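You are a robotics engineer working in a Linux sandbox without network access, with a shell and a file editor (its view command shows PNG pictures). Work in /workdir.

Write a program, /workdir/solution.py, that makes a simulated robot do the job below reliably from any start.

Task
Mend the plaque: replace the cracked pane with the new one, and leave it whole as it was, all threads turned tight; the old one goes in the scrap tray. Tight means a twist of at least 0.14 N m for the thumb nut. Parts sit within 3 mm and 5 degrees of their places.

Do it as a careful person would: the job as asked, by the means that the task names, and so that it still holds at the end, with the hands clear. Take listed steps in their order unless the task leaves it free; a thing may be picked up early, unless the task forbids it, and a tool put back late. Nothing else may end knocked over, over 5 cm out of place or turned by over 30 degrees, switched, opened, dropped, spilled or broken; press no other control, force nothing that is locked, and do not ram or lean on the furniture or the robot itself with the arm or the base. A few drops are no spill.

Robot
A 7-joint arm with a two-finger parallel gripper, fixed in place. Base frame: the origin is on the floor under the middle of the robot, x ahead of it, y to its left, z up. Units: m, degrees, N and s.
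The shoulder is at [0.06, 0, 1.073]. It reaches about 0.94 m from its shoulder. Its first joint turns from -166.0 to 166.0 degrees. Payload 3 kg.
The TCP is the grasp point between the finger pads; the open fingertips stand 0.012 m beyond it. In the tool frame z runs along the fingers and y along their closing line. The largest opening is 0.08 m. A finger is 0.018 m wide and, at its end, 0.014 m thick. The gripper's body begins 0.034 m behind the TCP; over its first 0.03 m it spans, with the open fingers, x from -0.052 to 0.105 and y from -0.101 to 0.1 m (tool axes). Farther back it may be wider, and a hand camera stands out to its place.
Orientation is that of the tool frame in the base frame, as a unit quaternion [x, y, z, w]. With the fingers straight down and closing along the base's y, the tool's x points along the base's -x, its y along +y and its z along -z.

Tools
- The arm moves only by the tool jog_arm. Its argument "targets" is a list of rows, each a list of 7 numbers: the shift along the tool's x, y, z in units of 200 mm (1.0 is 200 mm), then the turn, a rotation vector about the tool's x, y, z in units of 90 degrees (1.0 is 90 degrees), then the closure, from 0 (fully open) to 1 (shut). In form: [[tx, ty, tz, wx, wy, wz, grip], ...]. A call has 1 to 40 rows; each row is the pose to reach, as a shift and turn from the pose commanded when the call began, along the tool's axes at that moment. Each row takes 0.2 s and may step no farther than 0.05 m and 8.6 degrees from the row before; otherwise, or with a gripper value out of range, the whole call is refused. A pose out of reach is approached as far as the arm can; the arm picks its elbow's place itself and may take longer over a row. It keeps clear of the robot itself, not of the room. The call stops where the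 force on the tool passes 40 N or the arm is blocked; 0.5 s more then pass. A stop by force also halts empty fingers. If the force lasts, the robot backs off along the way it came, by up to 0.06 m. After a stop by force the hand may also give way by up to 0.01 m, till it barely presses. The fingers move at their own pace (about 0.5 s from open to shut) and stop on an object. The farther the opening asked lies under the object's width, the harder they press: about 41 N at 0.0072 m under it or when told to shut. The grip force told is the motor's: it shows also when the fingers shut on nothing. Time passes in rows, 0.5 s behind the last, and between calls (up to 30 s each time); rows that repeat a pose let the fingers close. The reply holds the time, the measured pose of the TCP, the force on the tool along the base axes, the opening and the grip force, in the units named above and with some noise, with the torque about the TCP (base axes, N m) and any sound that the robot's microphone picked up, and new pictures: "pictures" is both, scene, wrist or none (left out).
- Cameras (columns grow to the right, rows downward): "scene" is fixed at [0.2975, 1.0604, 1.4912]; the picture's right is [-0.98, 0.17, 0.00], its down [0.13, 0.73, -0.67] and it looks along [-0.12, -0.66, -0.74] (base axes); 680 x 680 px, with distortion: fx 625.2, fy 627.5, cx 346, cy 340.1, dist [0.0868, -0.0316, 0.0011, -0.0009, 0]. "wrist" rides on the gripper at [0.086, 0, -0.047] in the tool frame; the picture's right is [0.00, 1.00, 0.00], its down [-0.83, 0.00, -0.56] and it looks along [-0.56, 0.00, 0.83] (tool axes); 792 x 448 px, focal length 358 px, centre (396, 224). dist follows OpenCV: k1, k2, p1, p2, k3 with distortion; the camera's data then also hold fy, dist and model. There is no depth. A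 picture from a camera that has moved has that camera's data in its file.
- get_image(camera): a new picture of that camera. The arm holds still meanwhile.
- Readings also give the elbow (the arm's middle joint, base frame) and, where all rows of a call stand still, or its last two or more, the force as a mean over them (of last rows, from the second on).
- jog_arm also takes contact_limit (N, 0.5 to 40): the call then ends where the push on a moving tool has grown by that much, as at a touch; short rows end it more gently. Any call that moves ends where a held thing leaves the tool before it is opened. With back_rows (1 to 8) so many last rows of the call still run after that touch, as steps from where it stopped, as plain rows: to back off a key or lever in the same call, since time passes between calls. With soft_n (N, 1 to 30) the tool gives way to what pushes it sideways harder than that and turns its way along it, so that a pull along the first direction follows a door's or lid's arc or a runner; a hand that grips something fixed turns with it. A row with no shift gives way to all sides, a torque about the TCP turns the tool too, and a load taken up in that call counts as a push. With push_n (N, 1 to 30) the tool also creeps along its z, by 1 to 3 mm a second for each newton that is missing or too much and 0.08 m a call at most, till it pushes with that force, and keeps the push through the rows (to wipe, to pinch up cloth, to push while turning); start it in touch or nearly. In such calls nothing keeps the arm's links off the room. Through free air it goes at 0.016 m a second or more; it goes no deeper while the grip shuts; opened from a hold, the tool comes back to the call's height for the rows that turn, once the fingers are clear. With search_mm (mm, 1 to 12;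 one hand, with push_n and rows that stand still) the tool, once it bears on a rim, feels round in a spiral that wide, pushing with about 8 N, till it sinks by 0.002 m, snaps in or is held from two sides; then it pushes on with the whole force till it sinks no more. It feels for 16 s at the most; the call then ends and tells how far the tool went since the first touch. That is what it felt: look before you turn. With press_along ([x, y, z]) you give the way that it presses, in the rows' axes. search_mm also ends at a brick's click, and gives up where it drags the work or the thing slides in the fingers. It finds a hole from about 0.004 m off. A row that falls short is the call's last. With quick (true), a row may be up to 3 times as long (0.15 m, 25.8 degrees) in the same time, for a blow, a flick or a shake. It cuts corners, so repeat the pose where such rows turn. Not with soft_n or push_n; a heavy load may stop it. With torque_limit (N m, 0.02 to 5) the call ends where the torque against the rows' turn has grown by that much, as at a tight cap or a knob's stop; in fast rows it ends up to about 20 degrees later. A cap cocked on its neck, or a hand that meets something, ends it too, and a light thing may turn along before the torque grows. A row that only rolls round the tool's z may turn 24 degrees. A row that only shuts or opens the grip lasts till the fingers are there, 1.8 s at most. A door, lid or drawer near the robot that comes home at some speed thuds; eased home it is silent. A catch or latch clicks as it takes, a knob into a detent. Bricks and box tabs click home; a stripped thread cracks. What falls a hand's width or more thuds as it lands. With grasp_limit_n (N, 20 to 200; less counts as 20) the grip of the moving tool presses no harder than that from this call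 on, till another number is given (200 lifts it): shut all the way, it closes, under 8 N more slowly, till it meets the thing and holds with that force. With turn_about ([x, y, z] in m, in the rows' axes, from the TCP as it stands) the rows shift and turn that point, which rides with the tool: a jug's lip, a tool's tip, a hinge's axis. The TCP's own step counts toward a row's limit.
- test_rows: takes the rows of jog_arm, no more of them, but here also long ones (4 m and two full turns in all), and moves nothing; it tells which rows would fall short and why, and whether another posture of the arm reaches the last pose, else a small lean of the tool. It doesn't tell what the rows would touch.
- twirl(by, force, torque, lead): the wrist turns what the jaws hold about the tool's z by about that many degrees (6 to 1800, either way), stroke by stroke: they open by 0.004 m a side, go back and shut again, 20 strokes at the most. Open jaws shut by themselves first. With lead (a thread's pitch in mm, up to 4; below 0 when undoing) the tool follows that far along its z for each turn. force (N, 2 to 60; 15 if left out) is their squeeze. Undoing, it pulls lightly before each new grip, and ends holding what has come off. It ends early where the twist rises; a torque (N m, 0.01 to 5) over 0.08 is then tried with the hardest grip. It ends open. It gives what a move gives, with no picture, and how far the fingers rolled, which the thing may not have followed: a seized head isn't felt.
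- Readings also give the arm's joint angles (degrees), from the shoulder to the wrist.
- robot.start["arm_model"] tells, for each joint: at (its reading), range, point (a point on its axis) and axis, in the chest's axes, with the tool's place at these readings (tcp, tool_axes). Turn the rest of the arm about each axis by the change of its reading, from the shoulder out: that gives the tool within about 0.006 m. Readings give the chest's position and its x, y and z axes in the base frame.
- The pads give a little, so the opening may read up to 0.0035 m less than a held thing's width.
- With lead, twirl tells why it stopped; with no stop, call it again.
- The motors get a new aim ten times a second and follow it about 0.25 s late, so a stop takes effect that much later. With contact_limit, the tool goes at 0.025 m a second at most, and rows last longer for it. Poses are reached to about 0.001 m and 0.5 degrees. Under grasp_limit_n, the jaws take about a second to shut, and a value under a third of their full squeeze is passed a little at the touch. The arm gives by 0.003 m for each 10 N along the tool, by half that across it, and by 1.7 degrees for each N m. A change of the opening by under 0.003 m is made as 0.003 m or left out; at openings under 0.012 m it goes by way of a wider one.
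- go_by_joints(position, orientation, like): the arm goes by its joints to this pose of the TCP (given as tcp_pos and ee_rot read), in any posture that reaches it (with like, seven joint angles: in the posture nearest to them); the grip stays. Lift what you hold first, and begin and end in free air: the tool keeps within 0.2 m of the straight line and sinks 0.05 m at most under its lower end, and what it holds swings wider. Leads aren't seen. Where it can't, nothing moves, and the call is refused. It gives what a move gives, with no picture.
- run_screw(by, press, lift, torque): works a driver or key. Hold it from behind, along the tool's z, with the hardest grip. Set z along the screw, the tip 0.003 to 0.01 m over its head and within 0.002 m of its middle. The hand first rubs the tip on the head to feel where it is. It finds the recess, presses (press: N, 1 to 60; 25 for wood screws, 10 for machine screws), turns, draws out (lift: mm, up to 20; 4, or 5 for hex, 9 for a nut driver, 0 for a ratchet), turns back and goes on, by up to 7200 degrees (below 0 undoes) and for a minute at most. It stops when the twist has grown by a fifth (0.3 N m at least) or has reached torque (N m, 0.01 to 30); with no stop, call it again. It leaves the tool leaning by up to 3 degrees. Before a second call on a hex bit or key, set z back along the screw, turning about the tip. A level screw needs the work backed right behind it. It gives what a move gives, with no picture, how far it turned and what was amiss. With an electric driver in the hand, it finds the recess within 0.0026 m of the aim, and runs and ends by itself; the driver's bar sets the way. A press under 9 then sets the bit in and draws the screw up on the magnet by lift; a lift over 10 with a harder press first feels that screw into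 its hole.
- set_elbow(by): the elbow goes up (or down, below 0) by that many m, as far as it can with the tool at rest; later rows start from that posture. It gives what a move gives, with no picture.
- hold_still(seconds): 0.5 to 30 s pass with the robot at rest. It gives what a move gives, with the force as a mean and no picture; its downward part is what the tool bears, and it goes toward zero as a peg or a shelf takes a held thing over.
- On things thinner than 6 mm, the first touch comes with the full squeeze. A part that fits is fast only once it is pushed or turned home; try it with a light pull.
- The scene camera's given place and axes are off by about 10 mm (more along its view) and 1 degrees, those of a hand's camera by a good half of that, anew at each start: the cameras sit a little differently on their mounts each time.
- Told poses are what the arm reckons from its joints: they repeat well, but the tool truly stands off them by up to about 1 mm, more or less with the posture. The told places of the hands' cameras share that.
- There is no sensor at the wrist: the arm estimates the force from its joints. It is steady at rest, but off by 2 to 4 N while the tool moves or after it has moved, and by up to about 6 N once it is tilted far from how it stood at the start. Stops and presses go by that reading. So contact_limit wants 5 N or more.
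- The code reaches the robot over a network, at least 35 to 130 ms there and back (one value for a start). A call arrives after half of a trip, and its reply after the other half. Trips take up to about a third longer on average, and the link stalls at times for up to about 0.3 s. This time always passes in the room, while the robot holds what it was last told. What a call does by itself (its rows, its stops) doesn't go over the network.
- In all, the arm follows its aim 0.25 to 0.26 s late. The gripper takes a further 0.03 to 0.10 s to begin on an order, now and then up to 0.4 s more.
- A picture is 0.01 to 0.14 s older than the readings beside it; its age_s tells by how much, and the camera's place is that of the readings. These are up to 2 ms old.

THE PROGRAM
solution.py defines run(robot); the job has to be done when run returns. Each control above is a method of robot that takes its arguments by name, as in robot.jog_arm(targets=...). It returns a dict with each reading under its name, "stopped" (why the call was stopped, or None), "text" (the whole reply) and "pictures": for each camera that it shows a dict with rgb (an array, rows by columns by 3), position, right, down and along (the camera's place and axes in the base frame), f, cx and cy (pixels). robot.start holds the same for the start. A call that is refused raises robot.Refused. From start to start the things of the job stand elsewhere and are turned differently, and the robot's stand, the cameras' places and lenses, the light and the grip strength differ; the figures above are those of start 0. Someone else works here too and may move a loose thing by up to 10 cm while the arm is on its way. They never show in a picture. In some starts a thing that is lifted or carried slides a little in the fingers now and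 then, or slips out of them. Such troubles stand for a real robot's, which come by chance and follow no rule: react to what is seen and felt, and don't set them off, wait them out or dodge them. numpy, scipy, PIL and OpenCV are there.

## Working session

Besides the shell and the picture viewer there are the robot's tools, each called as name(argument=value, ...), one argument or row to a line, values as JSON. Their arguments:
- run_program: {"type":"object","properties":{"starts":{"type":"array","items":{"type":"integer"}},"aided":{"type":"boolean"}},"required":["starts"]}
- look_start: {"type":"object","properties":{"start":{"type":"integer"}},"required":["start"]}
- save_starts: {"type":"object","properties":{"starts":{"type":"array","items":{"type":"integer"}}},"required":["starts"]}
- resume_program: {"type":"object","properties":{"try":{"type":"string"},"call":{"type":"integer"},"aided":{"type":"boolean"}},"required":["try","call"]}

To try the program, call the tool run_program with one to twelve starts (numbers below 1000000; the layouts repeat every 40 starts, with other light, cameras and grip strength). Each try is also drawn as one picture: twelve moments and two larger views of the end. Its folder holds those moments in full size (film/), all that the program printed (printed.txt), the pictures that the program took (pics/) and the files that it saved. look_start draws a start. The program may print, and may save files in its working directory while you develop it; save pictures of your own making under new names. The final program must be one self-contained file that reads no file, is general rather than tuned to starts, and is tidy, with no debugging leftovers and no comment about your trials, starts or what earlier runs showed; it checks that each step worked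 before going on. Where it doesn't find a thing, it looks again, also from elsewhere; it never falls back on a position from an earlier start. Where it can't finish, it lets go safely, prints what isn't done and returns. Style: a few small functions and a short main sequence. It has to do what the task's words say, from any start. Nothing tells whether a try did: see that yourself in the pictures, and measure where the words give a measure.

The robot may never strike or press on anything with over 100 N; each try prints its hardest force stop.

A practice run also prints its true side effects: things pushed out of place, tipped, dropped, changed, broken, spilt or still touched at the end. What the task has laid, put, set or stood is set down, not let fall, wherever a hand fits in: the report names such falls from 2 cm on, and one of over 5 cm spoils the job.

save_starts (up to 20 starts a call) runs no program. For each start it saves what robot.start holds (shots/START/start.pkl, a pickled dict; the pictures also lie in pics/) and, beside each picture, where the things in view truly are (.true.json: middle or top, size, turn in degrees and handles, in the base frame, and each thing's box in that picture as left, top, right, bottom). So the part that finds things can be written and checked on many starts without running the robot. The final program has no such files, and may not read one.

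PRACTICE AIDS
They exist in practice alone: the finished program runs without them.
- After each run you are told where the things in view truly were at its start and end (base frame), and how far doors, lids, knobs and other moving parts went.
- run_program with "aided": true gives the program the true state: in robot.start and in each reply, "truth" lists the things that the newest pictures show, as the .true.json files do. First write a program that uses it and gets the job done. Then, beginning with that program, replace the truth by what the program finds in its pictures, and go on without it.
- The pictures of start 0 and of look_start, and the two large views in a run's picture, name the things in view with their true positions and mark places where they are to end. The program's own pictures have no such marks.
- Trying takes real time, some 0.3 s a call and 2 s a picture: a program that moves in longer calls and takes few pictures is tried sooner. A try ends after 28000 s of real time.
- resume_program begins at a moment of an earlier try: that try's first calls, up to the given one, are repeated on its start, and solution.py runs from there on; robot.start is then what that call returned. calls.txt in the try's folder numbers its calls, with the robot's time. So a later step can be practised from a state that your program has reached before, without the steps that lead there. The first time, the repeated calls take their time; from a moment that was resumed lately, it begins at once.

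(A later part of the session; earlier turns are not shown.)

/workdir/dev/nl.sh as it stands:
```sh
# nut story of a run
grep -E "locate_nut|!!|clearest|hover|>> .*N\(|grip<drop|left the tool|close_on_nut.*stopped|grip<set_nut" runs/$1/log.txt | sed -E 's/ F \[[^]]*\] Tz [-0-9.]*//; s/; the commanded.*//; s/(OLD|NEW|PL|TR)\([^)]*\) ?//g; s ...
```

```bash
cd /workdir && for s in 0 1 5 8 10; do echo "== $s"; dev/nl.sh 031_start$s | grep -v "^ *>> *$" | grep -v "locate_nut.* 0\.[0-3].$" | grep -m1 -B11 "not found" | cut -c1-120; done; echo == 11; dev/nl.sh 031_start11 | grep -A7 ": D"; grep -n "passed\|40 N\|force on the tool p" runs/031_start2/log.txt | cut -c1-200
```

```text
== 0
## hover 0.54
 >> N(-200.3,-136.2,8 y135 t0 h15)
 >> N(-79.4,-83.2,81 y122 t6 h17)
 >> N(-251.2,-108.0,11 y-4 t88 h29)
!! fit_nut: D
 >> N(-399.7,-143.3,-551 y-96 t50 h30)
 >> N(-589.9,-366.0,-708 y82 t96 h32)
 >> N(-768.8,-573.2,-709 y16 t88 h27)
 >> N(-925.1,-602.2,-709 y-3 t88 h28)
 >> N(-1011.4,-583.8,-709 y154 t88 h28)
 >> N(-1012.8,-583.8,-709 y155 t88 h29) N(115.0,-116.4,11 y-84 t88 h27)
!! fit_nut: the thumb nut was not found
== 1
 >> N(-200.1,-135.1,8 y29 t4 h17)
 >> N(-200.1,-135.1,7 y29 t0 h15)
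## locate_nut [-199.9 -134.7 7.5] axis [-0. 0. 1.] 0.76
## clearest_grasp (-90, np.float64(0.0145))
## hover 0.56
 >> N(-200.1,-135.1,8 y29 t0 h15)
 >> N(-183.9,-117.4,84 y27 t20 h22)
 >> N(-318.2,-247.6,-609 y108 t108 h33)
!! fit_nut: D
 >> N(-758.7,-280.8,-712 y125 t0 h15)
 >> N(-758.7,-280.8,-713 y125 t0 h15)
!! fit_nut: the thumb nut was not found
== 5
 >> N(-49.0,-69.0,47 y21 t0 h15) 
 >> N(-49.0,-69.0,46 y20 t0 h15) 
 >> N(-48.0,-70.0,45 y58 t0 h15) 
## locate_nut [ 113.4 -115.9 7.5] axis [-0. 0. 1.] 0.86
## clearest_grasp (-90, np.float64(0.0145))
## hover 0.64
 >> N(100.0,-107.0,83 y-47 t17 h23)
 >> N(-76.0,-134.0,11 y10 t88 h29)
!! fit_nut: D
 >> N(-102.0,-345.0,-588 y-36 t141 h32)
 >> N(-55.0,-433.0,-713 y26 t0 h15)
!! fit_nut: the thumb nut was not found
== 8
!! fit_nut: D
## locate_nut [ 106.5 -113.8 11. ] axis [0.99 0.17 0. ] 0.63
## clearest_grasp (-85, np.float64(0.0145))
## hover 0.63
253 carry_nut t739 [-199.8 -137.4 27.1] g 0.0 31 q 63 49 25 102 -36 35 -114 stop 25: the held thing left the tool
 >> N(-241.3,-201.8,-224 y-154 t49 h28)
!! fit_nut: stop 25: the held thing left the tool
 >> N(-384.9,-1206.6,-697 y156 t122 h34)
 >> N(-748.3,-1751.1,-709 y-89 t88 h30)
 >> N(-344.6,-2071.4,-709 y-176 t88 h30)
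 >> N(-358.7,-2072.8,-709 y-176 t88 h31) N(115.0,-19.4,7 y-57 t0 h15)
!! fit_nut: the thumb nut was not found
== 10
 >> N(-48.1,-69.8,49 y-27 t0 h15)
 >> N(-48.1,-69.8,47 y-29 t0 h15)
 >> N(-48.1,-69.8,45 y8 t0 h15)
## locate_nut [ 115.8 -115.3 7.5] axis [-0. 0. 1.] 0.81
## clearest_grasp (-85, np.float64(0.0145))
## hover 0.75
 >> N(70.7,-86.7,82 y-47 t7 h19)
 >> N(254.6,-116.4,11 y-177 t88 h31)
!! fit_nut: D
 >> N(379.0,-132.0,11 y-14 t88 h30)
 >> N(436.3,-158.2,11 y-27 t85 h30)
!! fit_nut: the thumb nut was not found
== 11
!! remove_nut: D
## locate_nut [ 60.4 -18.2 19.5] axis [-0. -0. -1.] 0.68
## locate_nut [ 60.4 -18.2 19.5] axis [-0. -0. -1.] 0.70
## clearest_grasp (-70, np.float64(0.0265))
## hover 0.75
63 close_on_nut t178 [ 60.5 -18. 50.3] g 36.6 0 q 58 42 8 105 -9 34 -64 stop 2: F
!! remove_nut: the fingers met something on the way to a nut
## locate_nut [ 60.4 -18.2 19.5] axis [-0. -0. -1.] 0.76
325:228 slide_pane<settle_pane<settle_on_plaque<fit_ jog_ t590 [ -2.5 -23.   50.4] F [-1. -0.  2.] Tz 0.04 g 24.0 0 q 50 45 7 100 -8 36 5 stops so far: 1, the hardest at 40 N|stopped in row 2: the for
326:229 rise<slide_pane<settle_pane<settle_on_plaque jog_ t592 [ -2.3 -23.8 109.8] F [-2. -1.  1.] Tz 0.04 g 24.0 0 q 50 38 8 102 -7 41 4 stops so far: 1, the hardest at 40 N
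327:230 travel<look<settle_pane<settle_on_plaque<fit go_b t594 [ -1.4   1.3 170.7] F [-1. -1.  1.] Tz 0.09 g 24.0 0 q 56 35 0 96 0 50 90 stops so far: 1, the hardest at 40 N
329:232 travel<look<settle_pane<settle_on_plaque<fit go_b t599 [ -1.1   1.2 170.3] F [-2.  0.  0.] Tz 0.04 g 24.0 0 q 53 35 3 96 -2 49 -89 stops so far: 1, the hardest at 40 N
334:234 travel<look<view_plaque<nut_over_seat<fit_nu go_b t603 [ -0.8   1.2 170.3] F [-2.  0. -0.] Tz 0.04 g 24.0 0 q 53 35 3 96 -2 49 -89 stops so far: 1, the hardest at 40 N
336:236 travel<look<view_plaque<nut_over_seat<fit_nu go_b t608 [ -0.6   1.  170.3] F [-2. -0.  0.] Tz 0.08 g 24.0 0 q 57 35 -1 96 1 50 90 stops so far: 1, the hardest at 40 N
340:238 travel<look<search<find_nut<stand_nut_up<fit go_b t610 [116.1 -68.4 130. ] F [-2. -0. -0.] Tz 0.11 g 24.0 0 q 48 27 -1 117 1 36 89 stops so far: 1, the hardest at 40 N
342:240 travel<look<search<find_nut<stand_nut_up<fit go_b t612 [115.4 -68.  129.6] F [-1. -0.  1.] Tz 0.0 g 24.0 0 q 46 27 0 116 0 36 0 stops so far: 1, the hardest at 40 N
344:242 travel<look<search<find_nut<stand_nut_up<fit go_b t615 [116.  -68.2 129.8] F [-1. -0.  1.] Tz 0.16 g 24.0 0 q 45 27 2 116 -2 37 -89 stops so far: 1, the hardest at 40 N
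346:244 travel<look<search<find_nut<stand_nut_up<fit go_b t618 [115.6 -68.5 129.6] F [-1.  1.  0.] Tz -0.02 g 24.0 0 q 42 27 4 117 -4 36 -178 stops so far: 1, the hardest at 40 N
349:246 travel<look<spot_at_bench_edge<stand_nut_up< go_b t622 [-200.3 -159.6  149.8] F [-1.  1.  1.] Tz -0.03 g 24.0 0 q 75 26 4 115 -3 40 -88 stops so far: 1, the hardest at 40 N
351:248 travel<look<spot_at_bench_edge<stand_nut_up< go_b t627 [-200.3 -159.4  149.9] F [-2.  1.  1.] Tz 0.11 g 24.0 0 q 79 26 -1 115 0 39 90 stops so far: 1, the hardest at 40 N
355:250 travel<pick_nut<stand_nut_up<fit_nut go_b t633 [113.6 -68.9 104.6] F [-2. -0.  2.] Tz 0.09 g 24.0 0 q 35 31 11 116 -10 34 -113 stops so far: 1, the hardest at 40 N
356:251 grip<pick_nut<stand_nut_up<fit_nut jog_ t634 [113.6 -68.9 104.5] F [-2. -1.  2.] Tz 0.08 g 36.0 0 q 35 31 11 116 -10 34 -113 stops so far: 1, the hardest at 40 N
357:252 pick_nut<stand_nut_up<fit_nut jog_ t635 [113.9 -68.5  39.3] F [-0. -1.  3.] Tz 0.03 g 36.0 0 q 36 39 10 114 -13 28 -111 stops so far: 1, the hardest at 40 N
360:254 close_on_nut<pick_nut<stand_nut_up<fit_nut jog_ t638 [113.9 -68.4  14.7] F [ 0. -0.  2.] Tz -0.01 g 36.0 0 q 37 42 9 112 -14 26 -110 stops so far: 1, the hardest at 40 N
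361:255 grip<close_on_nut<pick_nut<stand_nut_up<fit_ jog_ t639 [113.9 -68.4  14.7] F [ 0. -0.  2.] Tz 0.0 g 21.2 41 q 37 42 9 112 -14 26 -110 stops so far: 1, the hardest at 40 N
362:256 carry_nut<carry_nut<tip_nut<stand_nut_up<fit jog_ t647 [-201.  -138.4   26.9] F [-3.  3.  1.] Tz 0.49 g 21.2 41 q 98 52 -8 116 -130 72 -5 stops so far: 1, the hardest at 40 N
364:257 touch<tip_nut<stand_nut_up<fit_nut jog_ t652 [-200.5 -138.1   11.3] F [-4.  3.  4.] Tz 0.49 g 21.2 41 q 98 54 -8 114 -130 72 -5 stops so far: 1, the hardest at 40 N|stopped in row 19: the forc
366:258 touch<tip_nut<stand_nut_up<fit_nut jog_ t653 [-200.5 -138.2   11.3] F [-4.  3.  3.] Tz 0.43 g 21.2 41 q 98 54 -8 114 -130 72 -5 stops so far: 1, the hardest at 40 N|stopped in row 3: the force
367:259 grip<tip_nut<stand_nut_up<fit_nut jog_ t654 [-200.5 -138.2   11.2] F [-4.  4.  2.] Tz 0.44 g 36.4 0 q 98 54 -8 114 -130 72 -5 stops so far: 1, the hardest at 40 N
369:260 rise<tip_nut<stand_nut_up<fit_nut jog_ t655 [-200.6 -138.1   51.2] F [-4.  2.  3.] Tz 0.36 g 36.4 0 q 98 48 -8 119 -131 71 -7 stops so far: 1, the hardest at 40 N
370:261 tip_nut<stand_nut_up<fit_nut jog_ t658 [-200.5 -138.7  119.1] F [-2.  1.  1.] Tz -0.03 g 36.4 0 q 51 36 28 109 -24 41 -132 stops so far: 1, the hardest at 40 N
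371:262 travel<look<search<find_nut<stand_nut_up<fit go_b t660 [-201.3 -137.6  130.1] F [-2. -0.  2.] Tz 0.11 g 36.4 0 q 77 31 0 110 0 39 -180 stops so far: 1, the hardest at 40 N
373:264 travel<look<search<find_nut<stand_nut_up<fit go_b t663 [-201.3 -138.4  129.9] F [-1.  0.  2.] Tz 0.04 g 36.4 0 q 78 30 -1 110 1 39 -90 stops so far: 1, the hardest at 40 N
375:266 travel<look<search<find_nut<stand_nut_up<fit go_b t666 [-201.4 -138.9  129.7] F [-1. -0.  2.] Tz -0.03 g 36.4 0 q 79 30 -2 111 1 39 -1 stops so far: 1, the hardest at 40 N
377:268 travel<look<search<find_nut<stand_nut_up<fit go_b t669 [-201.1 -138.4  129.7] F [-2.  1.  2.] Tz 0.03 g 36.4 0 q 78 30 -1 110 1 39 89 stops so far: 1, the hardest at 40 N
380:270 travel<look<spot_at_bench_edge<stand_nut_up< go_b t674 [-200.3 -159.1  150.2] F [-3.  0.  2.] Tz 0.04 g 36.4 0 q 79 26 -1 115 1 39 90 stops so far: 1, the hardest at 40 N
382:272 travel<look<spot_at_bench_edge<stand_nut_up< go_b t679 [-200.6 -159.2  150.2] F [-0. -0.  3.] Tz 0.04 g 36.4 0 q 74 26 4 115 -3 40 -88 stops so far: 1, the hardest at 40 N
386:274 travel<pick_nut<stand_nut_up<fit_nut go_b t682 [-200.2 -132.6  104.7] F [-2. -0.  2.] Tz -0.02 g 36.4 0 q 84 34 -7 109 7 38 -154 stops so far: 1, the hardest at 40 N
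387:275 grip<pick_nut<stand_nut_up<fit_nut jog_ t683 [-200.2 -132.7  104.9] F [-2. -0.  2.] Tz -0.02 g 36.4 0 q 84 34 -7 109 7 38 -154 stops so far: 1, the hardest at 40 N
388:276 pick_nut<stand_nut_up<fit_nut jog_ t684 [-200.5 -132.4   39.4] F [-1. -0.  3.] Tz 0.04 g 36.4 0 q 82 42 -5 106 6 32 -154 stops so far: 1, the hardest at 40 N
391:278 close_on_nut<pick_nut<stand_nut_up<fit_nut jog_ t687 [-200.3 -133.1   15. ] F [-1. -1.  2.] Tz 0.11 g 36.4 0 q 82 46 -5 105 8 30 -155 stops so far: 1, the hardest at 40 N
392:279 grip<close_on_nut<pick_nut<stand_nut_up<fit_ jog_ t688 [-200.3 -133.1   15. ] F [-1. -1.  2.] Tz 0.11 g 21.2 41 q 82 46 -5 105 8 30 -155 stops so far: 1, the hardest at 40 N
393:280 carry_nut<carry_nut<tip_nut<stand_nut_up<fit jog_ t695 [-200.7 -138.    27.7] F [-5.  2.  2.] Tz 0.32 g 21.2 41 q 102 52 -12 116 -129 69 -4 stops so far: 1, the hardest at 40 N
395:281 touch<tip_nut<stand_nut_up<fit_nut jog_ t700 [-200.8 -137.8   10. ] F [-3.  3.  4.] Tz 0.37 g 21.2 41 q 102 55 -12 114 -129 70 -3 stops so far: 1, the hardest at 40 N|stopped in row 21: the fo
397:282 touch<tip_nut<stand_nut_up<fit_nut jog_ t701 [-200.4 -138.2   10.1] F [-4.  3.  5.] Tz 0.32 g 21.2 41 q 102 55 -12 114 -129 70 -3 stops so far: 1, the hardest at 40 N|stopped in row 4: the for
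398:283 grip<tip_nut<stand_nut_up<fit_nut jog_ t702 [-200.4 -138.2   10.1] F [-4.  3.  4.] Tz 0.34 g 36.0 0 q 102 55 -12 114 -129 70 -3 stops so far: 1, the hardest at 40 N
400:284 rise<tip_nut<stand_nut_up<fit_nut jog_ t704 [-200.4 -138.6   49.6] F [-3.  2.  2.] Tz 0.43 g 36.0 0 q 102 48 -13 118 -129 69 -5 stops so far: 1, the hardest at 40 N
401:285 tip_nut<stand_nut_up<fit_nut jog_ t706 [-200.6 -138.6  119.4] F [-2. -0.  1.] Tz 0.05 g 36.0 0 q 52 35 26 110 -22 40 -134 stops so far: 1, the hardest at 40 N
402:286 travel<look<search<find_nut<stand_nut_up<fit go_b t708 [-201.3 -137.7  130. ] F [-1. -1.  2.] Tz 0.04 g 36.0 0 q 77 31 0 110 0 39 -180 stops so far: 1, the hardest at 40 N
404:288 travel<look<search<find_nut<stand_nut_up<fit go_b t711 [-201.  -137.6  129.8] F [-1. -0.  2.] Tz 0.04 g 36.0 0 q 77 31 0 110 0 39 -90 stops so far: 1, the hardest at 40 N
406:290 travel<look<search<find_nut<stand_nut_up<fit go_b t714 [-201.1 -138.   129.9] F [-1.  1.  2.] Tz 0.1 g 36.0 0 q 78 30 -1 111 1 39 0 stops so far: 1, the hardest at 40 N
408:292 travel<look<search<find_nut<stand_nut_up<fit go_b t717 [-201.2 -138.1  129.9] F [-2. -0.  2.] Tz 0.0 g 36.0 0 q 78 30 0 111 0 39 90 stops so far: 1, the hardest at 40 N
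412:294 travel<pick_nut<fit_nut go_b t723 [-200.5 -134.4  103.8] F [-3.  0.  2.] Tz 0.11 g 36.0 0 q 87 34 -10 109 9 37 -96 stops so far: 1, the hardest at 40 N
413:295 grip<pick_nut<fit_nut jog_ t724 [-200.6 -134.5  104.6] F [-2. -0.  1.] Tz 0.11 g 36.0 0 q 87 34 -10 109 9 38 -96 stops so far: 1, the hardest at 40 N
414:296 pick_nut<fit_nut jog_ t726 [-200.8 -134.8   39.9] F [-2.  0.  2.] Tz 0.04 g 36.0 0 q 85 42 -8 107 10 32 -96 stops so far: 1, the hardest at 40 N
417:298 close_on_nut<pick_nut<fit_nut jog_ t728 [-200.8 -135.3   14.6] F [-2.  1.  2.] Tz 0.09 g 36.0 0 q 85 46 -8 106 11 30 -97 stops so far: 1, the hardest at 40 N
418:299 grip<close_on_nut<pick_nut<fit_nut jog_ t729 [-200.8 -135.3   14.7] F [-2.  1.  2.] Tz 0.1 g 21.2 41 q 85 46 -8 106 11 30 -97 stops so far: 1, the hardest at 40 N
420:300 carry_nut<carry_nut<fit_nut jog_ t732 [-87.2 -86.5  89.8] F [-2. -1.  2.] Tz 0.05 g 21.2 41 q 67 35 -3 109 26 38 -112 stops so far: 1, the hardest at 40 N
422:301 grip<carry_nut<fit_nut jog_ t733 [-86.8 -86.3  89.9] F [-3. -0.  3.] Tz 0.06 g 40.0 0 q 67 35 -4 109 26 38 -112 stops so far: 1, the hardest at 40 N
425:302 let_go hold t734 [-86.8 -86.3  89.8] F [-3. -1.  3.] Tz 0.05 g 40.0 0 q 67 35 -4 109 26 38 -112 stops so far: 1, the hardest at 40 N
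426:303 grip<let_go jog_ t736 [-86.8 -86.3  89.8] F [-3. -1.  3.] Tz 0.05 g 36.0 0 q 67 35 -4 109 26 38 -112 stops so far: 1, the hardest at 40 N
427:304 let_go jog_ t737 [-81.7 -83.8 114.3] F [-2. -1. -0.] Tz -0.08 g 36.0 0 q 67 32 -4 110 24 41 -111 stops so far: 1, the hardest at 40 N
428:305 rise<let_go jog_ t739 [-81.5 -84.2 160.3] F [-4. -2.  2.] Tz -0.14 g 36.0 0 q 66 27 -4 110 22 45 -109 stops so far: 1, the hardest at 40 N
429:306 travel<look<view_plaque<nut_over_seat<fit_nu go_b t740 [ -0.    0.9 169.9] F [-3.  1.  2.] Tz 0.06 g 36.0 0 q 54 35 2 96 -2 50 -89 stops so far: 1, the hardest at 40 N
431:308 travel<look<view_plaque<nut_over_seat<fit_nu go_b t745 [ -0.5   0.6 170.3] F [-2.  0.  2.] Tz 0.03 g 36.0 0 q 56 35 0 96 0 49 90 stops so far: 1, the hardest at 40 N
435:310 travel<look<search<find_nut<stand_nut_up<fit go_b t747 [-87.9 -86.5 130.4] F [-2. -1.  2.] Tz 0.05 g 36.0 0 q 65 30 0 112 0 38 90 stops so far: 1, the hardest at 40 N
437:312 travel<look<search<find_nut<stand_nut_up<fit go_b t750 [-87.6 -86.8 130.1] F [-1.  0.  2.] Tz 0.0 g 36.0 0 q 64 30 1 112 -1 38 1 stops so far: 1, the hardest at 40 N
439:314 travel<look<search<find_nut<stand_nut_up<fit go_b t753 [-86.9 -86.5 129.8] F [-3.  0.  1.] Tz 0.0 g 36.0 0 q 64 30 2 112 -2 39 -89 stops so far: 1, the hardest at 40 N
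441:316 travel<look<search<find_nut<stand_nut_up<fit go_b t756 [-87.3 -86.8 130. ] F [-1. -1.  3.] Tz 0.08 g 36.0 0 q 63 30 3 112 -2 38 -178 stops so far: 1, the hardest at 40 N
444:318 travel<look<search<find_nut<stand_nut_up<fit go_b t758 [-133.7  -91.5  130.4] F [-0.  0.  2.] Tz 0.07 g 36.0 0 q 72 32 -2 108 2 40 -181 stops so far: 1, the hardest at 40 N
446:320 travel<look<search<find_nut<stand_nut_up<fit go_b t760 [-133.2  -91.9  129.7] F [-2. -0.  2.] Tz 0.05 g 36.0 0 q 68 32 2 108 -2 40 -89 stops so far: 1, the hardest at 40 N
448:322 travel<look<search<find_nut<stand_nut_up<fit go_b t763 [-133.9  -92.4  129.9] F [-3. -1.  3.] Tz -0.04 g 36.0 0 q 69 32 1 108 -1 40 1 stops so far: 1, the hardest at 40 N
450:324 travel<look<search<find_nut<stand_nut_up<fit go_b t766 [-133.4  -91.4  130.2] F [-3. -2.  2.] Tz 0.05 g 36.0 0 q 71 32 -1 108 1 40 90 stops so far: 1, the hardest at 40 N
454:326 travel<pick_nut<fit_nut go_b t769 [-133.8  -91.8  104.5] F [-1.  0.  3.] Tz 0.18 g 36.0 0 q 78 35 -8 108 8 37 55 stops so far: 1, the hardest at 40 N
455:327 grip<pick_nut<fit_nut jog_ t770 [-133.6  -91.8  104.5] F [-1.  0.  3.] Tz 0.17 g 36.0 0 q 78 35 -8 108 8 37 55 stops so far: 1, the hardest at 40 N
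456:328 pick_nut<fit_nut jog_ t771 [-133.6  -91.7   39.6] F [-1.  0.  1.] Tz 0.04 g 36.0 0 q 77 43 -7 106 9 32 54 stops so far: 1, the hardest at 40 N
459:330 close_on_nut<pick_nut<fit_nut jog_ t774 [-133.7  -91.8   14.7] F [-2.  1.  1.] Tz 0.21 g 36.0 0 q 76 46 -6 104 10 30 54 stops so far: 1, the hardest at 40 N
460:331 grip<close_on_nut<pick_nut<fit_nut jog_ t775 [-133.7  -91.9   14.6] F [-2.  1.  1.] Tz 0.21 g 21.2 41 q 76 46 -6 104 10 30 54 stops so far: 1, the hardest at 40 N
462:332 carry_nut<carry_nut<fit_nut jog_ t781 [-48.7 -69.9  77.1] F [-3. -1.  2.] Tz 0.05 g 21.2 41 q 35 41 28 108 -30 38 -116 stops so far: 1, the hardest at 40 N
464:333 touch<fit_nut jog_ t786 [-48.3 -69.9  58.2] F [-1.  1.  4.] Tz 0.14 g 21.2 41 q 37 43 26 108 -30 36 -116 stops so far: 1, the hardest at 40 N|stopped in row 21: the force on the tool changed b
466:334 touch<fit_nut jog_ t787 [-48.3 -69.9  58.2] F [-1.  1.  4.] Tz 0.15 g 21.2 41 q 37 43 26 108 -30 36 -116 stops so far: 1, the hardest at 40 N|stopped in row 4: the force on the tool changed by
467:335 spin_nut<tighten_nut<fit_nut jog_ t797 [-48.7 -69.6  57.1] F [-1. -1.  2.] Tz 0.15 g 28.4 0 q 44 41 18 108 -22 34 -76 stops so far: 1, the hardest at 40 N
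469:336 spin_nut<tighten_nut<fit_nut jog_ t807 [-49.3 -69.8  56.6] F [-1.  0.  1.] Tz 0.01 g 28.4 0 q 52 40 10 109 -12 33 -38 stops so far: 1, the hardest at 40 N
470:337 spin_nut<tighten_nut<fit_nut jog_ t817 [-48.7 -69.4  55.7] F [-1.  0.  2.] Tz 0.17 g 28.4 0 q 62 39 0 109 -1 32 0 stops so far: 1, the hardest at 40 N
472:338 spin_nut<tighten_nut<fit_nut jog_ t827 [-48.5 -69.9  53.8] F [-2. -1.  1.] Tz 0.09 g 28.4 0 q 69 40 -7 109 9 32 39 stops so far: 1, the hardest at 40 N
474:339 spin_nut<tighten_nut<fit_nut jog_ t837 [-48.2 -69.   53.6] F [ 0. -1.  4.] Tz 0.07 g 21.2 32 q 69 40 -8 109 9 32 39 stops so far: 1, the hardest at 40 N
475:340 spin_nut<tighten_nut<fit_nut jog_ t840 [-48.7 -69.8  53.7] F [-1. -0.  2.] Tz -0.01 g 28.4 0 q 37 44 26 107 -31 36 -116 stops so far: 1, the hardest at 40 N
476:341 tighten_nut<fit_nut twir t866 [-48.  -69.8  53.1] F [-2.  0.  0.] Tz 0.16 g 34.4 0 q 47 41 15 108 -18 34 -36 stops so far: 1, the hardest at 40 N|fingers rolled: 300.0|strokes: 4|stopped: the 
478:342 grip<tighten_nut<fit_nut jog_ t867 [-48.  -69.8  53.2] F [-2.  0.  0.] Tz 0.15 g 34.4 0 q 47 41 15 108 -18 34 -36 stops so far: 1, the hardest at 40 N
479:343 rise<tighten_nut<fit_nut jog_ t869 [-48.  -69.4 173.3] F [-2.  0.  1.] Tz 0.07 g 34.4 0 q 43 28 20 110 -13 45 -39 stops so far: 1, the hardest at 40 N
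480:344 travel<look<view_plaque<nut_over_seat<fit_nu go_b t871 [ -1.1   1.  169.9] F [-1.  0.  0.] Tz -0.01 g 34.4 0 q 54 35 2 96 -2 50 -89 stops so far: 1, the hardest at 40 N
482:346 travel<look<view_plaque<nut_over_seat<fit_nu go_b t876 [ -0.8   0.6 170.3] F [-1. -0.  2.] Tz 0.11 g 34.4 0 q 58 35 -1 96 1 50 90 stops so far: 1, the hardest at 40 N
486:348 travel<look<view_plaque<nut_over_seat<fit_nu go_b t877 [ -0.7   0.7 170.3] F [-1. -0.  2.] Tz 0.11 g 34.4 0 q 58 35 -1 96 1 50 90 stops so far: 1, the hardest at 40 N
488:350 travel<look<view_plaque<nut_over_seat<fit_nu go_b t882 [ -1.1   0.7 170.2] F [-3.  0.  1.] Tz 0.05 g 34.4 0 q 54 35 2 96 -2 50 -88 stops so far: 1, the hardest at 40 N
492:352 travel<look<search<find_nut<stand_nut_up<fit go_b t885 [ 115.4 -116.   130.1] F [-0. -1.  2.] Tz 0.09 g 34.4 0 q 43 21 3 127 -2 32 -178 stops so far: 1, the hardest at 40 N
494:354 travel<look<search<find_nut<stand_nut_up<fit go_b t888 [ 115.5 -115.9  130. ] F [-2.  0.  2.] Tz 0.04 g 34.4 0 q 45 21 2 127 -1 32 -90 stops so far: 1, the hardest at 40 N
496:356 travel<look<search<find_nut<stand_nut_up<fit go_b t891 [ 115.2 -116.4  130. ] F [-2.  1.  2.] Tz 0.04 g 34.4 0 q 48 21 -1 127 1 32 -1 stops so far: 1, the hardest at 40 N
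498:358 travel<look<search<find_nut<stand_nut_up<fit go_b t894 [ 114.7 -116.   130.3] F [-1. -0.  2.] Tz 0.04 g 34.4 0 q 47 21 0 127 0 32 90 stops so far: 1, the hardest at 40 N
502:360 travel<pick_nut<fit_nut go_b t900 [ 114.2 -115.5  104.8] F [-0.  0.  2.] Tz 0.1 g 34.4 0 q 57 25 -9 126 8 29 -95 stops so far: 1, the hardest at 40 N
503:361 grip<pick_nut<fit_nut jog_ t901 [ 114.3 -115.5  104.7] F [-0.  0.  2.] Tz 0.1 g 34.4 0 q 57 25 -9 126 8 29 -95 stops so far: 1, the hardest at 40 N
504:362 pick_nut<fit_nut jog_ t902 [ 114.1 -115.1   39.3] F [1. 0. 3.] Tz 0.22 g 34.4 0 q 56 34 -8 124 11 23 -98 stops so far: 1, the hardest at 40 N
507:364 close_on_nut<pick_nut<fit_nut jog_ t905 [ 114.5 -115.4   14.4] F [-2. -0.  3.] Tz 0.15 g 34.4 0 q 55 38 -7 123 11 20 -98 stops so far: 1, the hardest at 40 N
508:365 grip<close_on_nut<pick_nut<fit_nut jog_ t906 [ 114.5 -115.4   14.5] F [-2. -1.  3.] Tz 0.14 g 21.2 41 q 55 38 -6 123 11 20 -98 stops so far: 1, the hardest at 40 N
509:366 carry_nut<carry_nut<fit_nut jog_ t909 [ 47.6 -69.6  76.8] F [-1.  0.  2.] Tz 0.22 g 21.2 41 q 51 34 2 114 -2 32 -133 stops so far: 1, the hardest at 40 N
511:367 touch<fit_nut jog_ t914 [ 47.5 -69.   58.1] F [-2.  0.  2.] Tz 0.2 g 21.2 41 q 51 37 2 114 -3 30 -133 stops so far: 1, the hardest at 40 N|stopped in row 22: the force on the tool changed by a
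513:368 touch<fit_nut jog_ t915 [ 47.4 -68.9  58.1] F [-2.  1.  3.] Tz 0.19 g 21.2 41 q 51 37 2 114 -3 30 -133 stops so far: 1, the hardest at 40 N|stopped in row 4: the force on the tool changed by a
514:369 spin_nut<tighten_nut<fit_nut jog_ t925 [ 47.4 -69.6  57.7] F [-1. -0.  2.] Tz 0.02 g 28.4 0 q 60 37 -7 114 8 30 -95 stops so far: 1, the hardest at 40 N
516:370 spin_nut<tighten_nut<fit_nut jog_ t935 [ 46.8 -70.   56.1] F [-1.  1.  2.] Tz 0.16 g 28.4 0 q 69 38 -15 113 18 31 -58 stops so far: 1, the hardest at 40 N
518:371 spin_nut<tighten_nut<fit_nut jog_ t945 [ 47.1 -70.   55.3] F [-2.  1.  2.] Tz 0.05 g 28.4 0 q 78 40 -24 112 29 33 -19 stops so far: 1, the hardest at 40 N
520:372 spin_nut<tighten_nut<fit_nut jog_ t955 [ 47.8 -69.6  54.2] F [-2. -1.  1.] Tz 0.04 g 28.4 0 q 85 44 -32 112 39 36 20 stops so far: 1, the hardest at 40 N
522:373 spin_nut<tighten_nut<fit_nut jog_ t965 [ 48.1 -69.6  53.2] F [-1.  2.  4.] Tz -0.07 g 21.2 32 q 86 44 -32 112 39 36 20 stops so far: 1, the hardest at 40 N
524:374 spin_nut<tighten_nut<fit_nut jog_ t968 [ 47.4 -69.4  52.9] F [-1. -1.  1.] Tz 0.08 g 28.4 0 q 52 37 1 114 -2 29 -134 stops so far: 1, the hardest at 40 N
525:375 tighten_nut<fit_nut twir t995 [ 47.3 -70.2  52.6] F [-2.  1.  2.] Tz 0.09 g 34.4 0 q 55 37 -2 114 2 29 -46 stops so far: 1, the hardest at 40 N|fingers rolled: 325.0|strokes: 4|stopped: the tw
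527:376 grip<tighten_nut<fit_nut jog_ t996 [ 47.3 -70.2  52.6] F [-2.  1.  2.] Tz 0.08 g 37.2 0 q 55 37 -2 114 2 29 -46 stops so far: 1, the hardest at 40 N
528:377 rise<tighten_nut<fit_nut jog_ t998 [ 47.4 -70.4 172.7] F [-2.  0.  1.] Tz 0.04 g 37.2 0 q 54 23 -1 116 1 42 -45 stops so far: 1, the hardest at 40 N
529:378 travel<look<view_plaque<nut_over_seat<fit_nu go_b t1000 [ -1.2   0.5 170.4] F [-1.  0.  0.] Tz 0.17 g 37.2 0 q 54 35 3 96 -2 49 -89 stops so far: 1, the hardest at 40 N
531:380 travel<look<view_plaque<nut_over_seat<fit_nu go_b t1005 [ -0.8   0.5 170.1] F [-1.  1.  1.] Tz 0.02 g 37.2 0 q 58 35 -1 96 1 49 90 stops so far: 1, the hardest at 40 N
535:382 travel<look<view_plaque<nut_over_seat<fit_nu go_b t1006 [ -0.2  -0.3 169.9] F [-2.  1.  1.] Tz 0.03 g 37.2 0 q 58 35 -1 96 1 49 89 stops so far: 1, the hardest at 40 N
537:384 travel<look<view_plaque<nut_over_seat<fit_nu go_b t1011 [ -0.3   0.4 170.1] F [-1. -0.  2.] Tz 0.12 g 37.2 0 q 54 35 2 96 -2 50 -89 stops so far: 1, the hardest at 40 N
541:386 travel<look<search<find_nut<stand_nut_up<fit go_b t1014 [114.6 -20.3 129.9] F [-2. -1.  1.] Tz 0.11 g 37.2 0 q 43 34 4 105 -3 42 -178 stops so far: 1, the hardest at 40 N
543:388 travel<look<search<find_nut<stand_nut_up<fit go_b t1017 [115.4 -19.5 130.1] F [-1.  0.  2.] Tz 0.02 g 37.2 0 q 46 34 1 105 0 41 -90 stops so far: 1, the hardest at 40 N
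545:390 travel<look<search<find_nut<stand_nut_up<fit go_b t1020 [115.2 -20.1 130.2] F [-1. -0.  2.] Tz 0.05 g 37.2 0 q 46 34 1 105 0 42 0 stops so far: 1, the hardest at 40 N
547:392 travel<look<search<find_nut<stand_nut_up<fit go_b t1023 [115.4 -19.7 130.5] F [-1. -0.  1.] Tz 0.07 g 37.2 0 q 47 34 0 105 0 42 90 stops so far: 1, the hardest at 40 N
551:394 travel<pick_nut<fit_nut go_b t1029 [115.7 -19.7 104.4] F [-2.  1.  3.] Tz 0.11 g 37.2 0 q 39 37 8 104 -8 39 -90 stops so far: 1, the hardest at 40 N
552:395 grip<pick_nut<fit_nut jog_ t1030 [115.6 -19.6 104.4] F [-2.  1.  3.] Tz 0.1 g 37.2 0 q 39 37 8 104 -8 39 -90 stops so far: 1, the hardest at 40 N
553:396 pick_nut<fit_nut jog_ t1031 [115.4 -19.8  38.9] F [-1. -0.  3.] Tz 0.11 g 37.2 0 q 40 45 7 102 -10 34 -89 stops so far: 1, the hardest at 40 N
556:398 close_on_nut<pick_nut<fit_nut jog_ t1034 [115.  -19.8  14.3] F [-2.  1.  3.] Tz 0.16 g 37.2 0 q 40 48 7 101 -10 32 -88 stops so far: 1, the hardest at 40 N
557:399 grip<close_on_nut<pick_nut<fit_nut jog_ t1035 [115.  -19.8  14.3] F [-2.  1.  3.] Tz 0.16 g 21.2 41 q 40 48 7 101 -10 32 -88 stops so far: 1, the hardest at 40 N
559:400 carry_nut<carry_nut<fit_nut jog_ t1038 [-0.  69.2 76.9] F [-2.  1.  1.] Tz 0.1 g 21.2 42 q 43 58 17 72 -18 53 -126 stops so far: 1, the hardest at 40 N
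561:401 touch<fit_nut jog_ t1042 [-0.7 69.6 58.1] F [-2. -1.  3.] Tz 0.15 g 21.2 41 q 44 60 17 71 -19 52 -126 stops so far: 1, the hardest at 40 N|stopped in row 22: the force on the tool changed by a
563:402 touch<fit_nut jog_ t1044 [-0.8 69.7 58.1] F [-2. -1.  3.] Tz 0.16 g 21.2 41 q 44 60 17 71 -19 52 -126 stops so far: 1, the hardest at 40 N|stopped in row 5: the force on the tool changed by as
564:403 spin_nut<tighten_nut<fit_nut jog_ t1054 [-0.7 69.7 57.4] F [-0. -0.  0.] Tz 0.13 g 28.4 0 q 48 60 10 70 -11 51 -85 stops so far: 1, the hardest at 40 N
566:404 spin_nut<tighten_nut<fit_nut jog_ t1064 [-1.6 69.7 56.3] F [-1. -0.  2.] Tz 0.1 g 28.4 0 q 54 59 2 70 -2 51 -44 stops so far: 1, the hardest at 40 N
568:405 spin_nut<tighten_nut<fit_nut jog_ t1074 [-0.7 69.1 55.3] F [-1.  1.  2.] Tz 0.13 g 28.4 0 q 59 59 -5 71 6 50 -3 stops so far: 1, the hardest at 40 N
570:406 spin_nut<tighten_nut<fit_nut jog_ t1084 [-0.8 68.5 53.5] F [-1.  1.  2.] Tz 0.02 g 28.4 0 q 65 60 -13 71 15 51 38 stops so far: 1, the hardest at 40 N
572:407 spin_nut<tighten_nut<fit_nut jog_ t1094 [-0.  69.4 53.1] F [0. 3. 2.] Tz 0.08 g 21.2 32 q 64 60 -13 70 14 51 38 stops so far: 1, the hardest at 40 N
574:408 spin_nut<tighten_nut<fit_nut jog_ t1096 [-0.6 69.2 53.1] F [-2.  2.  2.] Tz 0.03 g 28.4 0 q 44 61 17 71 -19 51 -126 stops so far: 1, the hardest at 40 N
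575:409 tighten_nut<fit_nut twir t1123 [ 0.1 69.4 52.6] F [-2. -0.  0.] Tz 0.14 g 34.4 0 q 49 60 9 71 -10 50 -40 stops so far: 1, the hardest at 40 N|fingers rolled: 305.0|strokes: 4|stopped: the twis
577:410 grip<tighten_nut<fit_nut jog_ t1124 [ 0.1 69.4 52.6] F [-2. -0.  0.] Tz 0.14 g 37.2 0 q 49 60 9 71 -10 50 -40 stops so far: 1, the hardest at 40 N
578:411 rise<tighten_nut<fit_nut jog_ t1126 [  0.2  69.4 172.7] F [-2.  1.  2.] Tz 0.08 g 37.2 0 q 48 48 11 73 -9 60 -40 stops so far: 1, the hardest at 40 N
579:412 travel<look<view_plaque<nut_over_seat<fit_nu go_b t1128 [ -0.5  -0.3 170.2] F [-0.  1.  2.] Tz 0.05 g 37.2 0 q 54 35 2 96 -2 49 -89 stops so far: 1, the hardest at 40 N
581:414 travel<look<view_plaque<nut_over_seat<fit_nu go_b t1133 [ -0.7  -0.3 170. ] F [-1.  1.  1.] Tz 0.08 g 37.2 0 q 57 35 -1 96 1 49 90 stops so far: 1, the hardest at 40 N
```

```bash
cd /workdir && ls && wc -l src/*.py && cat src/a_head.py src/b_see.py
```

```text
__pycache__
dev
lg.sh
mk.sh
mont.py
pics
runs
shots
show.py
solution.py
src
src_v1
src_v2
src_v3
start0
   59 src/a_head.py
  213 src/b_see.py
  130 src/c_arm.py
  439 src/d_job.py
   76 src/z_dev.py
  917 total
"""Mend the plaque: undo its three thumb nuts, change the pane, do the nuts up again.

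Poses are 4 x 4 matrices in the base frame. A thing's own frame lies on the bench under its middle;
for the plaque and the panes, y points to the arch's tip, away from the robot. Units: m and degrees.
"""
from contextlib import suppress
from functools import cached_property
from itertools import product
from types import SimpleNamespace

import cv2
import numpy as np
from scipy.ndimage import gaussian_filter
from scipy.optimize import least_squares
from scipy.spatial.transform import Rotation

BENCH_HEIGHT = 0.72
# Heights over the bench.
PHOTO_Z, SEAT_Z, STUD_Z, BLOCK_Z, TRAY_FLOOR_Z, TRAY_RIM_Z = 0.012, 0.034, 0.0445, 0.030, 0.004, 0.026
PANE_WIDTH, PANE_LENGTH, PANE_THICK = 0.130, 0.175, 0.004
NUT_WIDTH, NUT_TOP_WIDTH, NUT_HOLE, NUT_HEIGHT, PITCH = 0.022, 0.0195, 0.0065, 0.015, 0.001
NUT_SEAT_Z = SEAT_Z + PANE_THICK
STUDS = ((0.0, 0.0695), (0.048, -0.0705), (-0.048, -0.0705))


class Trouble(Exception):
    """A step did not work."""


# ---------------------------------------------------------------- geometry

def shift(x=0.0, y=0.0, z=0.0):
    pose = np.eye(4)
    pose[:3, 3] = x, y, z
    return pose


def turn(x=0.0, y=0.0, z=0.0):
    pose = np.eye(4)
    pose[:3, :3] = Rotation.from_rotvec([x, y, z], degrees=True).as_matrix()
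    return pose


def rotvec(pose):
    return Rotation.from_matrix(pose[:3, :3]).as_rotvec(degrees=True)


def between(a, b):
    """Pose b in the frame of pose a."""
    return np.linalg.solve(a, b)


def distance(a, b):
    return np.linalg.norm(a[:3, 3] - b[:3, 3])


def apply(pose, points):
    return np.asarray(points) @ pose[:3, :3].T + pose[:3, 3]


# ---------------------------------------------------------------- seeing

def outline(corners, z, spacing=0.001):
    """A level polygon as (points, unit normals, height), with x + iy for x, y."""
    points, normals = [], []
    for a, b in zip(corners, np.roll(corners, -1)):
        count = max(1, round(abs(b - a) / spacing))
        points += list(a + (b - a) * (np.arange(count) + 0.5) / count)
        normals += [-1j * (b - a) / abs(b - a)] * count
    return np.array(points), np.array(normals), z


def box(width, length, z, y=0.0):
    return outline(np.array([1, -1, -1, 1]) * width / 2 + 1j * (np.array([1, 1, -1, -1]) * length / 2 + y), z)


def arch(z):
    bow = 0.5j * (PANE_LENGTH - PANE_WIDTH) + PANE_WIDTH / 2 * np.exp(1j * np.linspace(0, np.pi, 41))
    return outline(np.r_[bow, np.array([-0.5, 0.5]) * PANE_WIDTH - 0.5j * PANE_LENGTH], z)


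def rings(width, z, middles=((0, 0),)):
    spokes = np.exp(2j * np.pi * np.arange(48) / 48)
    return np.concatenate([complex(*m) + spokes * width / 2 for m in middles]), np.tile(spokes, len(middles)), z


def pane_shape(z):
    return [line for face in (z, z + PANE_THICK) for line in (arch(face), rings(0.008, face, STUDS))]


def nut_shape(z):
    return [rings(NUT_TOP_WIDTH, z + NUT_HEIGHT)]


BORDER = box(0.093, 0.105, PHOTO_Z, y=-0.0028)
PHOTO = [box(0.096, 0.108, PHOTO_Z, y=-0.0028), box(0.090, 0.102, PHOTO_Z, y=-0.0028)]
PLAQUE = PHOTO + [arch(PHOTO_Z), box(0.154, 0.199, PHOTO_Z)]
TRAY = [box(0.168, 0.213, TRAY_RIM_Z)]
BLOCK = [box(0.060, 0.090, BLOCK_Z)]
FITTED_PANE = [arch(NUT_SEAT_Z), rings(NUT_TOP_WIDTH, NUT_SEAT_Z + NUT_HEIGHT, STUDS)]
BENCH_EDGE = [outline(np.array([-0.05, 0.05], complex), 0)]
NUT_FLOORS = (0, TRAY_FLOOR_Z, TRAY_FLOOR_Z + PANE_THICK, PHOTO_Z, BLOCK_Z, NUT_SEAT_Z, STUD_Z)
NUDGES = np.mgrid[-4:5, -4:5, 0:1].reshape(3, -1).T * 0.0009


class View:
    """A picture and the pose of its camera; mount corrects the told pose."""

    def __init__(self, picture, mount=np.eye(4), rows=None):
        self.rgb = picture["rgb"][:rows].astype(np.float32)
        self.focus = np.array([picture["f"], picture.get("fy", picture["f"])])
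        self.middle = np.array([picture["cx"], picture["cy"]])
        self.bend = picture.get("dist", [0, 0])[:2]
        self.told = np.eye(4)
        self.told[:3] = np.array([picture[key] for key in ("right", "down", "along", "position")]).T
        self.pose = self.told @ mount

    def rays(self, points):
        local = apply(np.linalg.inv(self.pose), points)
        return local / np.maximum(local[..., 2:], 1e-3)

    def pixels(self, points):
        flat = self.rays(points)[..., :2]
        r2 = np.minimum((flat ** 2).sum(-1, keepdims=True), 1.0)
        pixels = self.middle + self.focus * flat * (1 + self.bend[0] * r2 + self.bend[1] * r2 ** 2)
        return pixels.clip(-9, 9999).astype(np.float32)

    def colours(self, points):
        """The colours at a grid of points, NaN outside the picture."""
        return cv2.remap(self.rgb, self.pixels(points), None, cv2.INTER_LINEAR, borderValue=(np.nan,) * 3)

    @cached_property
    def edges(self):
        return pairs(edges(self.rgb))

    def edge_along(self, points, tangents):
        """The edges at a grid of points: 1 for a clear edge along the tangent, -1 for one across it."""
        pixels = self.pixels(points)
        slant = np.angle((self.pixels(points + 0.001 * tangents) - pixels) @ [1, 1j])
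        return -(cv2.remap(self.edges, pixels, None, cv2.INTER_LINEAR) @ [1, 1j]) * np.exp(-2j * slant)

    def plan(self, frame, z, cells, cell):
        """The level plane at height z of a frame, seen from straight above."""
        x, y = np.meshgrid(*[np.arange(-cells, cells + 1) * cell] * 2)
        return self.colours(apply(frame, np.dstack([x, y, np.full_like(x, z)])))


def edges(plan, faint=0.012):
    """Edge directions as complex numbers of doubled angle, of length 1 for a clear edge."""
    dy, dx = np.gradient(cv2.GaussianBlur(np.log(plan + 20), (5, 5), 1.0), axis=(0, 1))
    field = np.nan_to_num(((dx + 1j * dy) ** 2).mean(-1))
    return field / (abs(field) + faint ** 2)


def pairs(field):
    return np.dstack([field.real, field.imag]).astype(np.float32)


def match(views, shape, guess, reach, yaws, cell, avoid=()):
    """The pose within reach of the guess where the shape's outlines best meet edges, and its score (0 to 1)."""
    size = int(max(abs(points).max() for points, _, _ in shape) / cell) + 2
    span = int(reach / cell)
    fields = {z: pairs(np.mean([edges(view.plan(guess, z, size + span, cell)) for view in views], 0))
              for z in {z for _, _, z in shape}}
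    best = (-1.0, guess)
    for yaw in yaws:
        spin = np.exp(1j * np.radians(yaw))
        stamps = {z: np.zeros((2 * size + 1,) * 2, complex) for z in fields}
        for points, normals, z in shape:
            at = np.round(points * spin / cell) + size * (1 + 1j)
            np.add.at(stamps[z], (at.imag.astype(int), at.real.astype(int)), (normals * spin) ** 2)
        scores = sum(cv2.matchTemplate(fields[z], pairs(stamps[z]), cv2.TM_CCORR) for z in fields)
        for pose in avoid:
            col, row = between(guess, pose)[:2, 3] / cell + span
            cv2.circle(scores, (int(col), int(row)), int(0.015 / cell), 0, -1)
        _, score, _, (col, row) = cv2.minMaxLoc(scores)
        if score > best[0]:
            best = (score, guess @ shift((col - span) * cell, (row - span) * cell) @ turn(z=yaw))
    return best[1], best[0] / sum(len(points) for points, _, _ in shape)


def locate(views, shape, guess, reach, swing=0, avoid=()):
    """Match a shape coarsely within reach and swing of the guess, then finely."""
    rough, _ = match(views, shape, guess, reach, np.arange(-swing, swing + 1, 2), 0.001, avoid)
    return match(views, shape, rough, 0.002, np.arange(-1.5, 1.6, 0.25) if swing else [0], 0.0004)


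def nut_scores(views, rest, middles):
    """How well a nut, turned like the pose rest, fits the views at each of the middles (up to 1).

    Its rims, its hole and the gleams along its side should meet edges, and its blank face none.
    """
    spokes, axis = np.array([(rest @ turn(z=angle))[:3, 0] for angle in range(0, 360, 12)]), rest[:3, 2]
    around, along, top = np.cross(axis, spokes), np.tile(axis, (len(spokes), 1)), axis * NUT_HEIGHT / 2
    meets, marks = [], 0
    for view in views:
        eye = view.pose[:3, 3] - middles.mean(0)
        near, face = spokes @ eye > 0.03, axis @ eye
        lines = [(spokes * NUT_TOP_WIDTH / 2 + top, around, near | (face > 0.03)),
                 (spokes * NUT_WIDTH / 2 - top, around, near | (face < -0.03)),
                 (spokes * NUT_HOLE / 2 - top, around, face < -0.03),
                 *[(spokes * NUT_WIDTH / 2 + top * part, along, spokes[:, 2] > 0.5) for part in (-0.5, 0.2)]]
        for points, tangents, shown in lines:
            shown = shown & (points[:, 2] > -0.006)
            if shown.any():
                meets.append(view.edge_along(middles[:, None] + points[shown], tangents[shown]).real)
        if face > 0.03:
            marks += abs(view.edge_along(middles[:, None] + spokes * NUT_HOLE / 2 + top, around)).sum(1)
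    meets = np.hstack(meets)
    return (meets.sum(1) - 0.3 * marks) / meets.shape[1]


def locate_nut(views, guess, avoid):
    """The pose of a loose nut's middle, its z pointing away from the hole, and its score."""
    standing = [shift(z=NUT_HEIGHT / 2) @ turn(x=tilt) for tilt in (0, 180)]
    lying = [shift(z=NUT_WIDTH / 2) @ turn(z=yaw) @ turn(y=90) for yaw in range(0, 360, 10)]
    best = (guess, 0.0)
    for (rests, bulge), floor in product(((standing, 0), (lying, 0.004)), NUT_FLOORS):
        spots = list(avoid)
        while len(spots) < len(avoid) + 2 and (rests is standing or best[1] < 0.72):
            spots.append(match(views, nut_shape(floor + bulge), guess, 0.13, [0], 0.001, spots)[0])
            for rest in rests:
                pose = spots[-1] @ shift(z=floor) @ rest
                scores = nut_scores(views, pose, pose[:3, 3] + NUDGES)
                if scores.max() > best[1]:
                    best = (shift(*NUDGES[scores.argmax()]) @ pose, scores.max())
    return best


def border_sightings(view, plaque, reach):
    """Rays to the middle of the photo's white border, each with the point and normal that it stands for."""
    points, normals, z = BORDER

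    def lifted(flat):
        return apply(plaque, np.stack([flat.real, flat.imag, np.full(flat.shape, z)], -1))

    across = np.arange(-reach - 0.0015, reach + 0.0015, 0.0001)
    green = view.colours(lifted(points[:, None] + normals[:, None] * across))[..., 1]
    rise = np.tanh(60 * gaussian_filter(np.log(green + 20), (2, 4), order=(0, 1)))
    stripe = rise[:, :-30] - rise[:, 30:]
    seen = np.isfinite(stripe).all(1)
    return view.rays(lifted(points + normals * across[15 + stripe.argmax(1)]))[seen], points[seen], normals[seen]


def fit_photo(views, guess, mount=None):
    """The plaque's pose, the camera's mount (fitted too, unless given) and the share of the border that fits."""
    def unpack(x):
        return guess @ shift(*x[:2] / 1e3) @ turn(z=x[2]), shift(*x[3:6] / 1e3) @ turn(*x[6:]) if mount is None else mount

    def misses_mm(x):
        plaque, fix = unpack(x)
        misses = []
        for view, (rays, points, normals) in zip(views, sightings):
            camera = between(plaque, view.told @ fix)
            ways = rays @ camera[:3, :3].T
            hits = camera[:3, 3] + ways * (PHOTO_Z - camera[2, 3]) / ways[:, 2:]
            misses.append(((hits[:, 0] + 1j * hits[:, 1] - points) / normals).real * 1e3)
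        return np.concatenate(misses)

    frames = [match([view], PHOTO, guess, 0.025, range(-4, 5, 2), 0.001)[0] for view in views]
    x = np.zeros(9 if mount is None else 3)
    for reach in (0.007, 0.003, 0.0015):
        sightings = [border_sightings(view, frame, reach) for view, frame in zip(views, frames)]
        if sum(len(rays) for rays, _, _ in sightings) < 150 * len(views):
            raise Trouble("the plaque is not in view")
        x = least_squares(misses_mm, x, loss="soft_l1" if reach > 0.005 else "cauchy", f_scale=200 * reach).x
        plaque, fix = unpack(x)
        frames = [plaque] * len(views)
        for view in views:
            view.pose = view.told @ fix
    return plaque, fix, np.mean(abs(misses_mm(x)) < 0.5)
```

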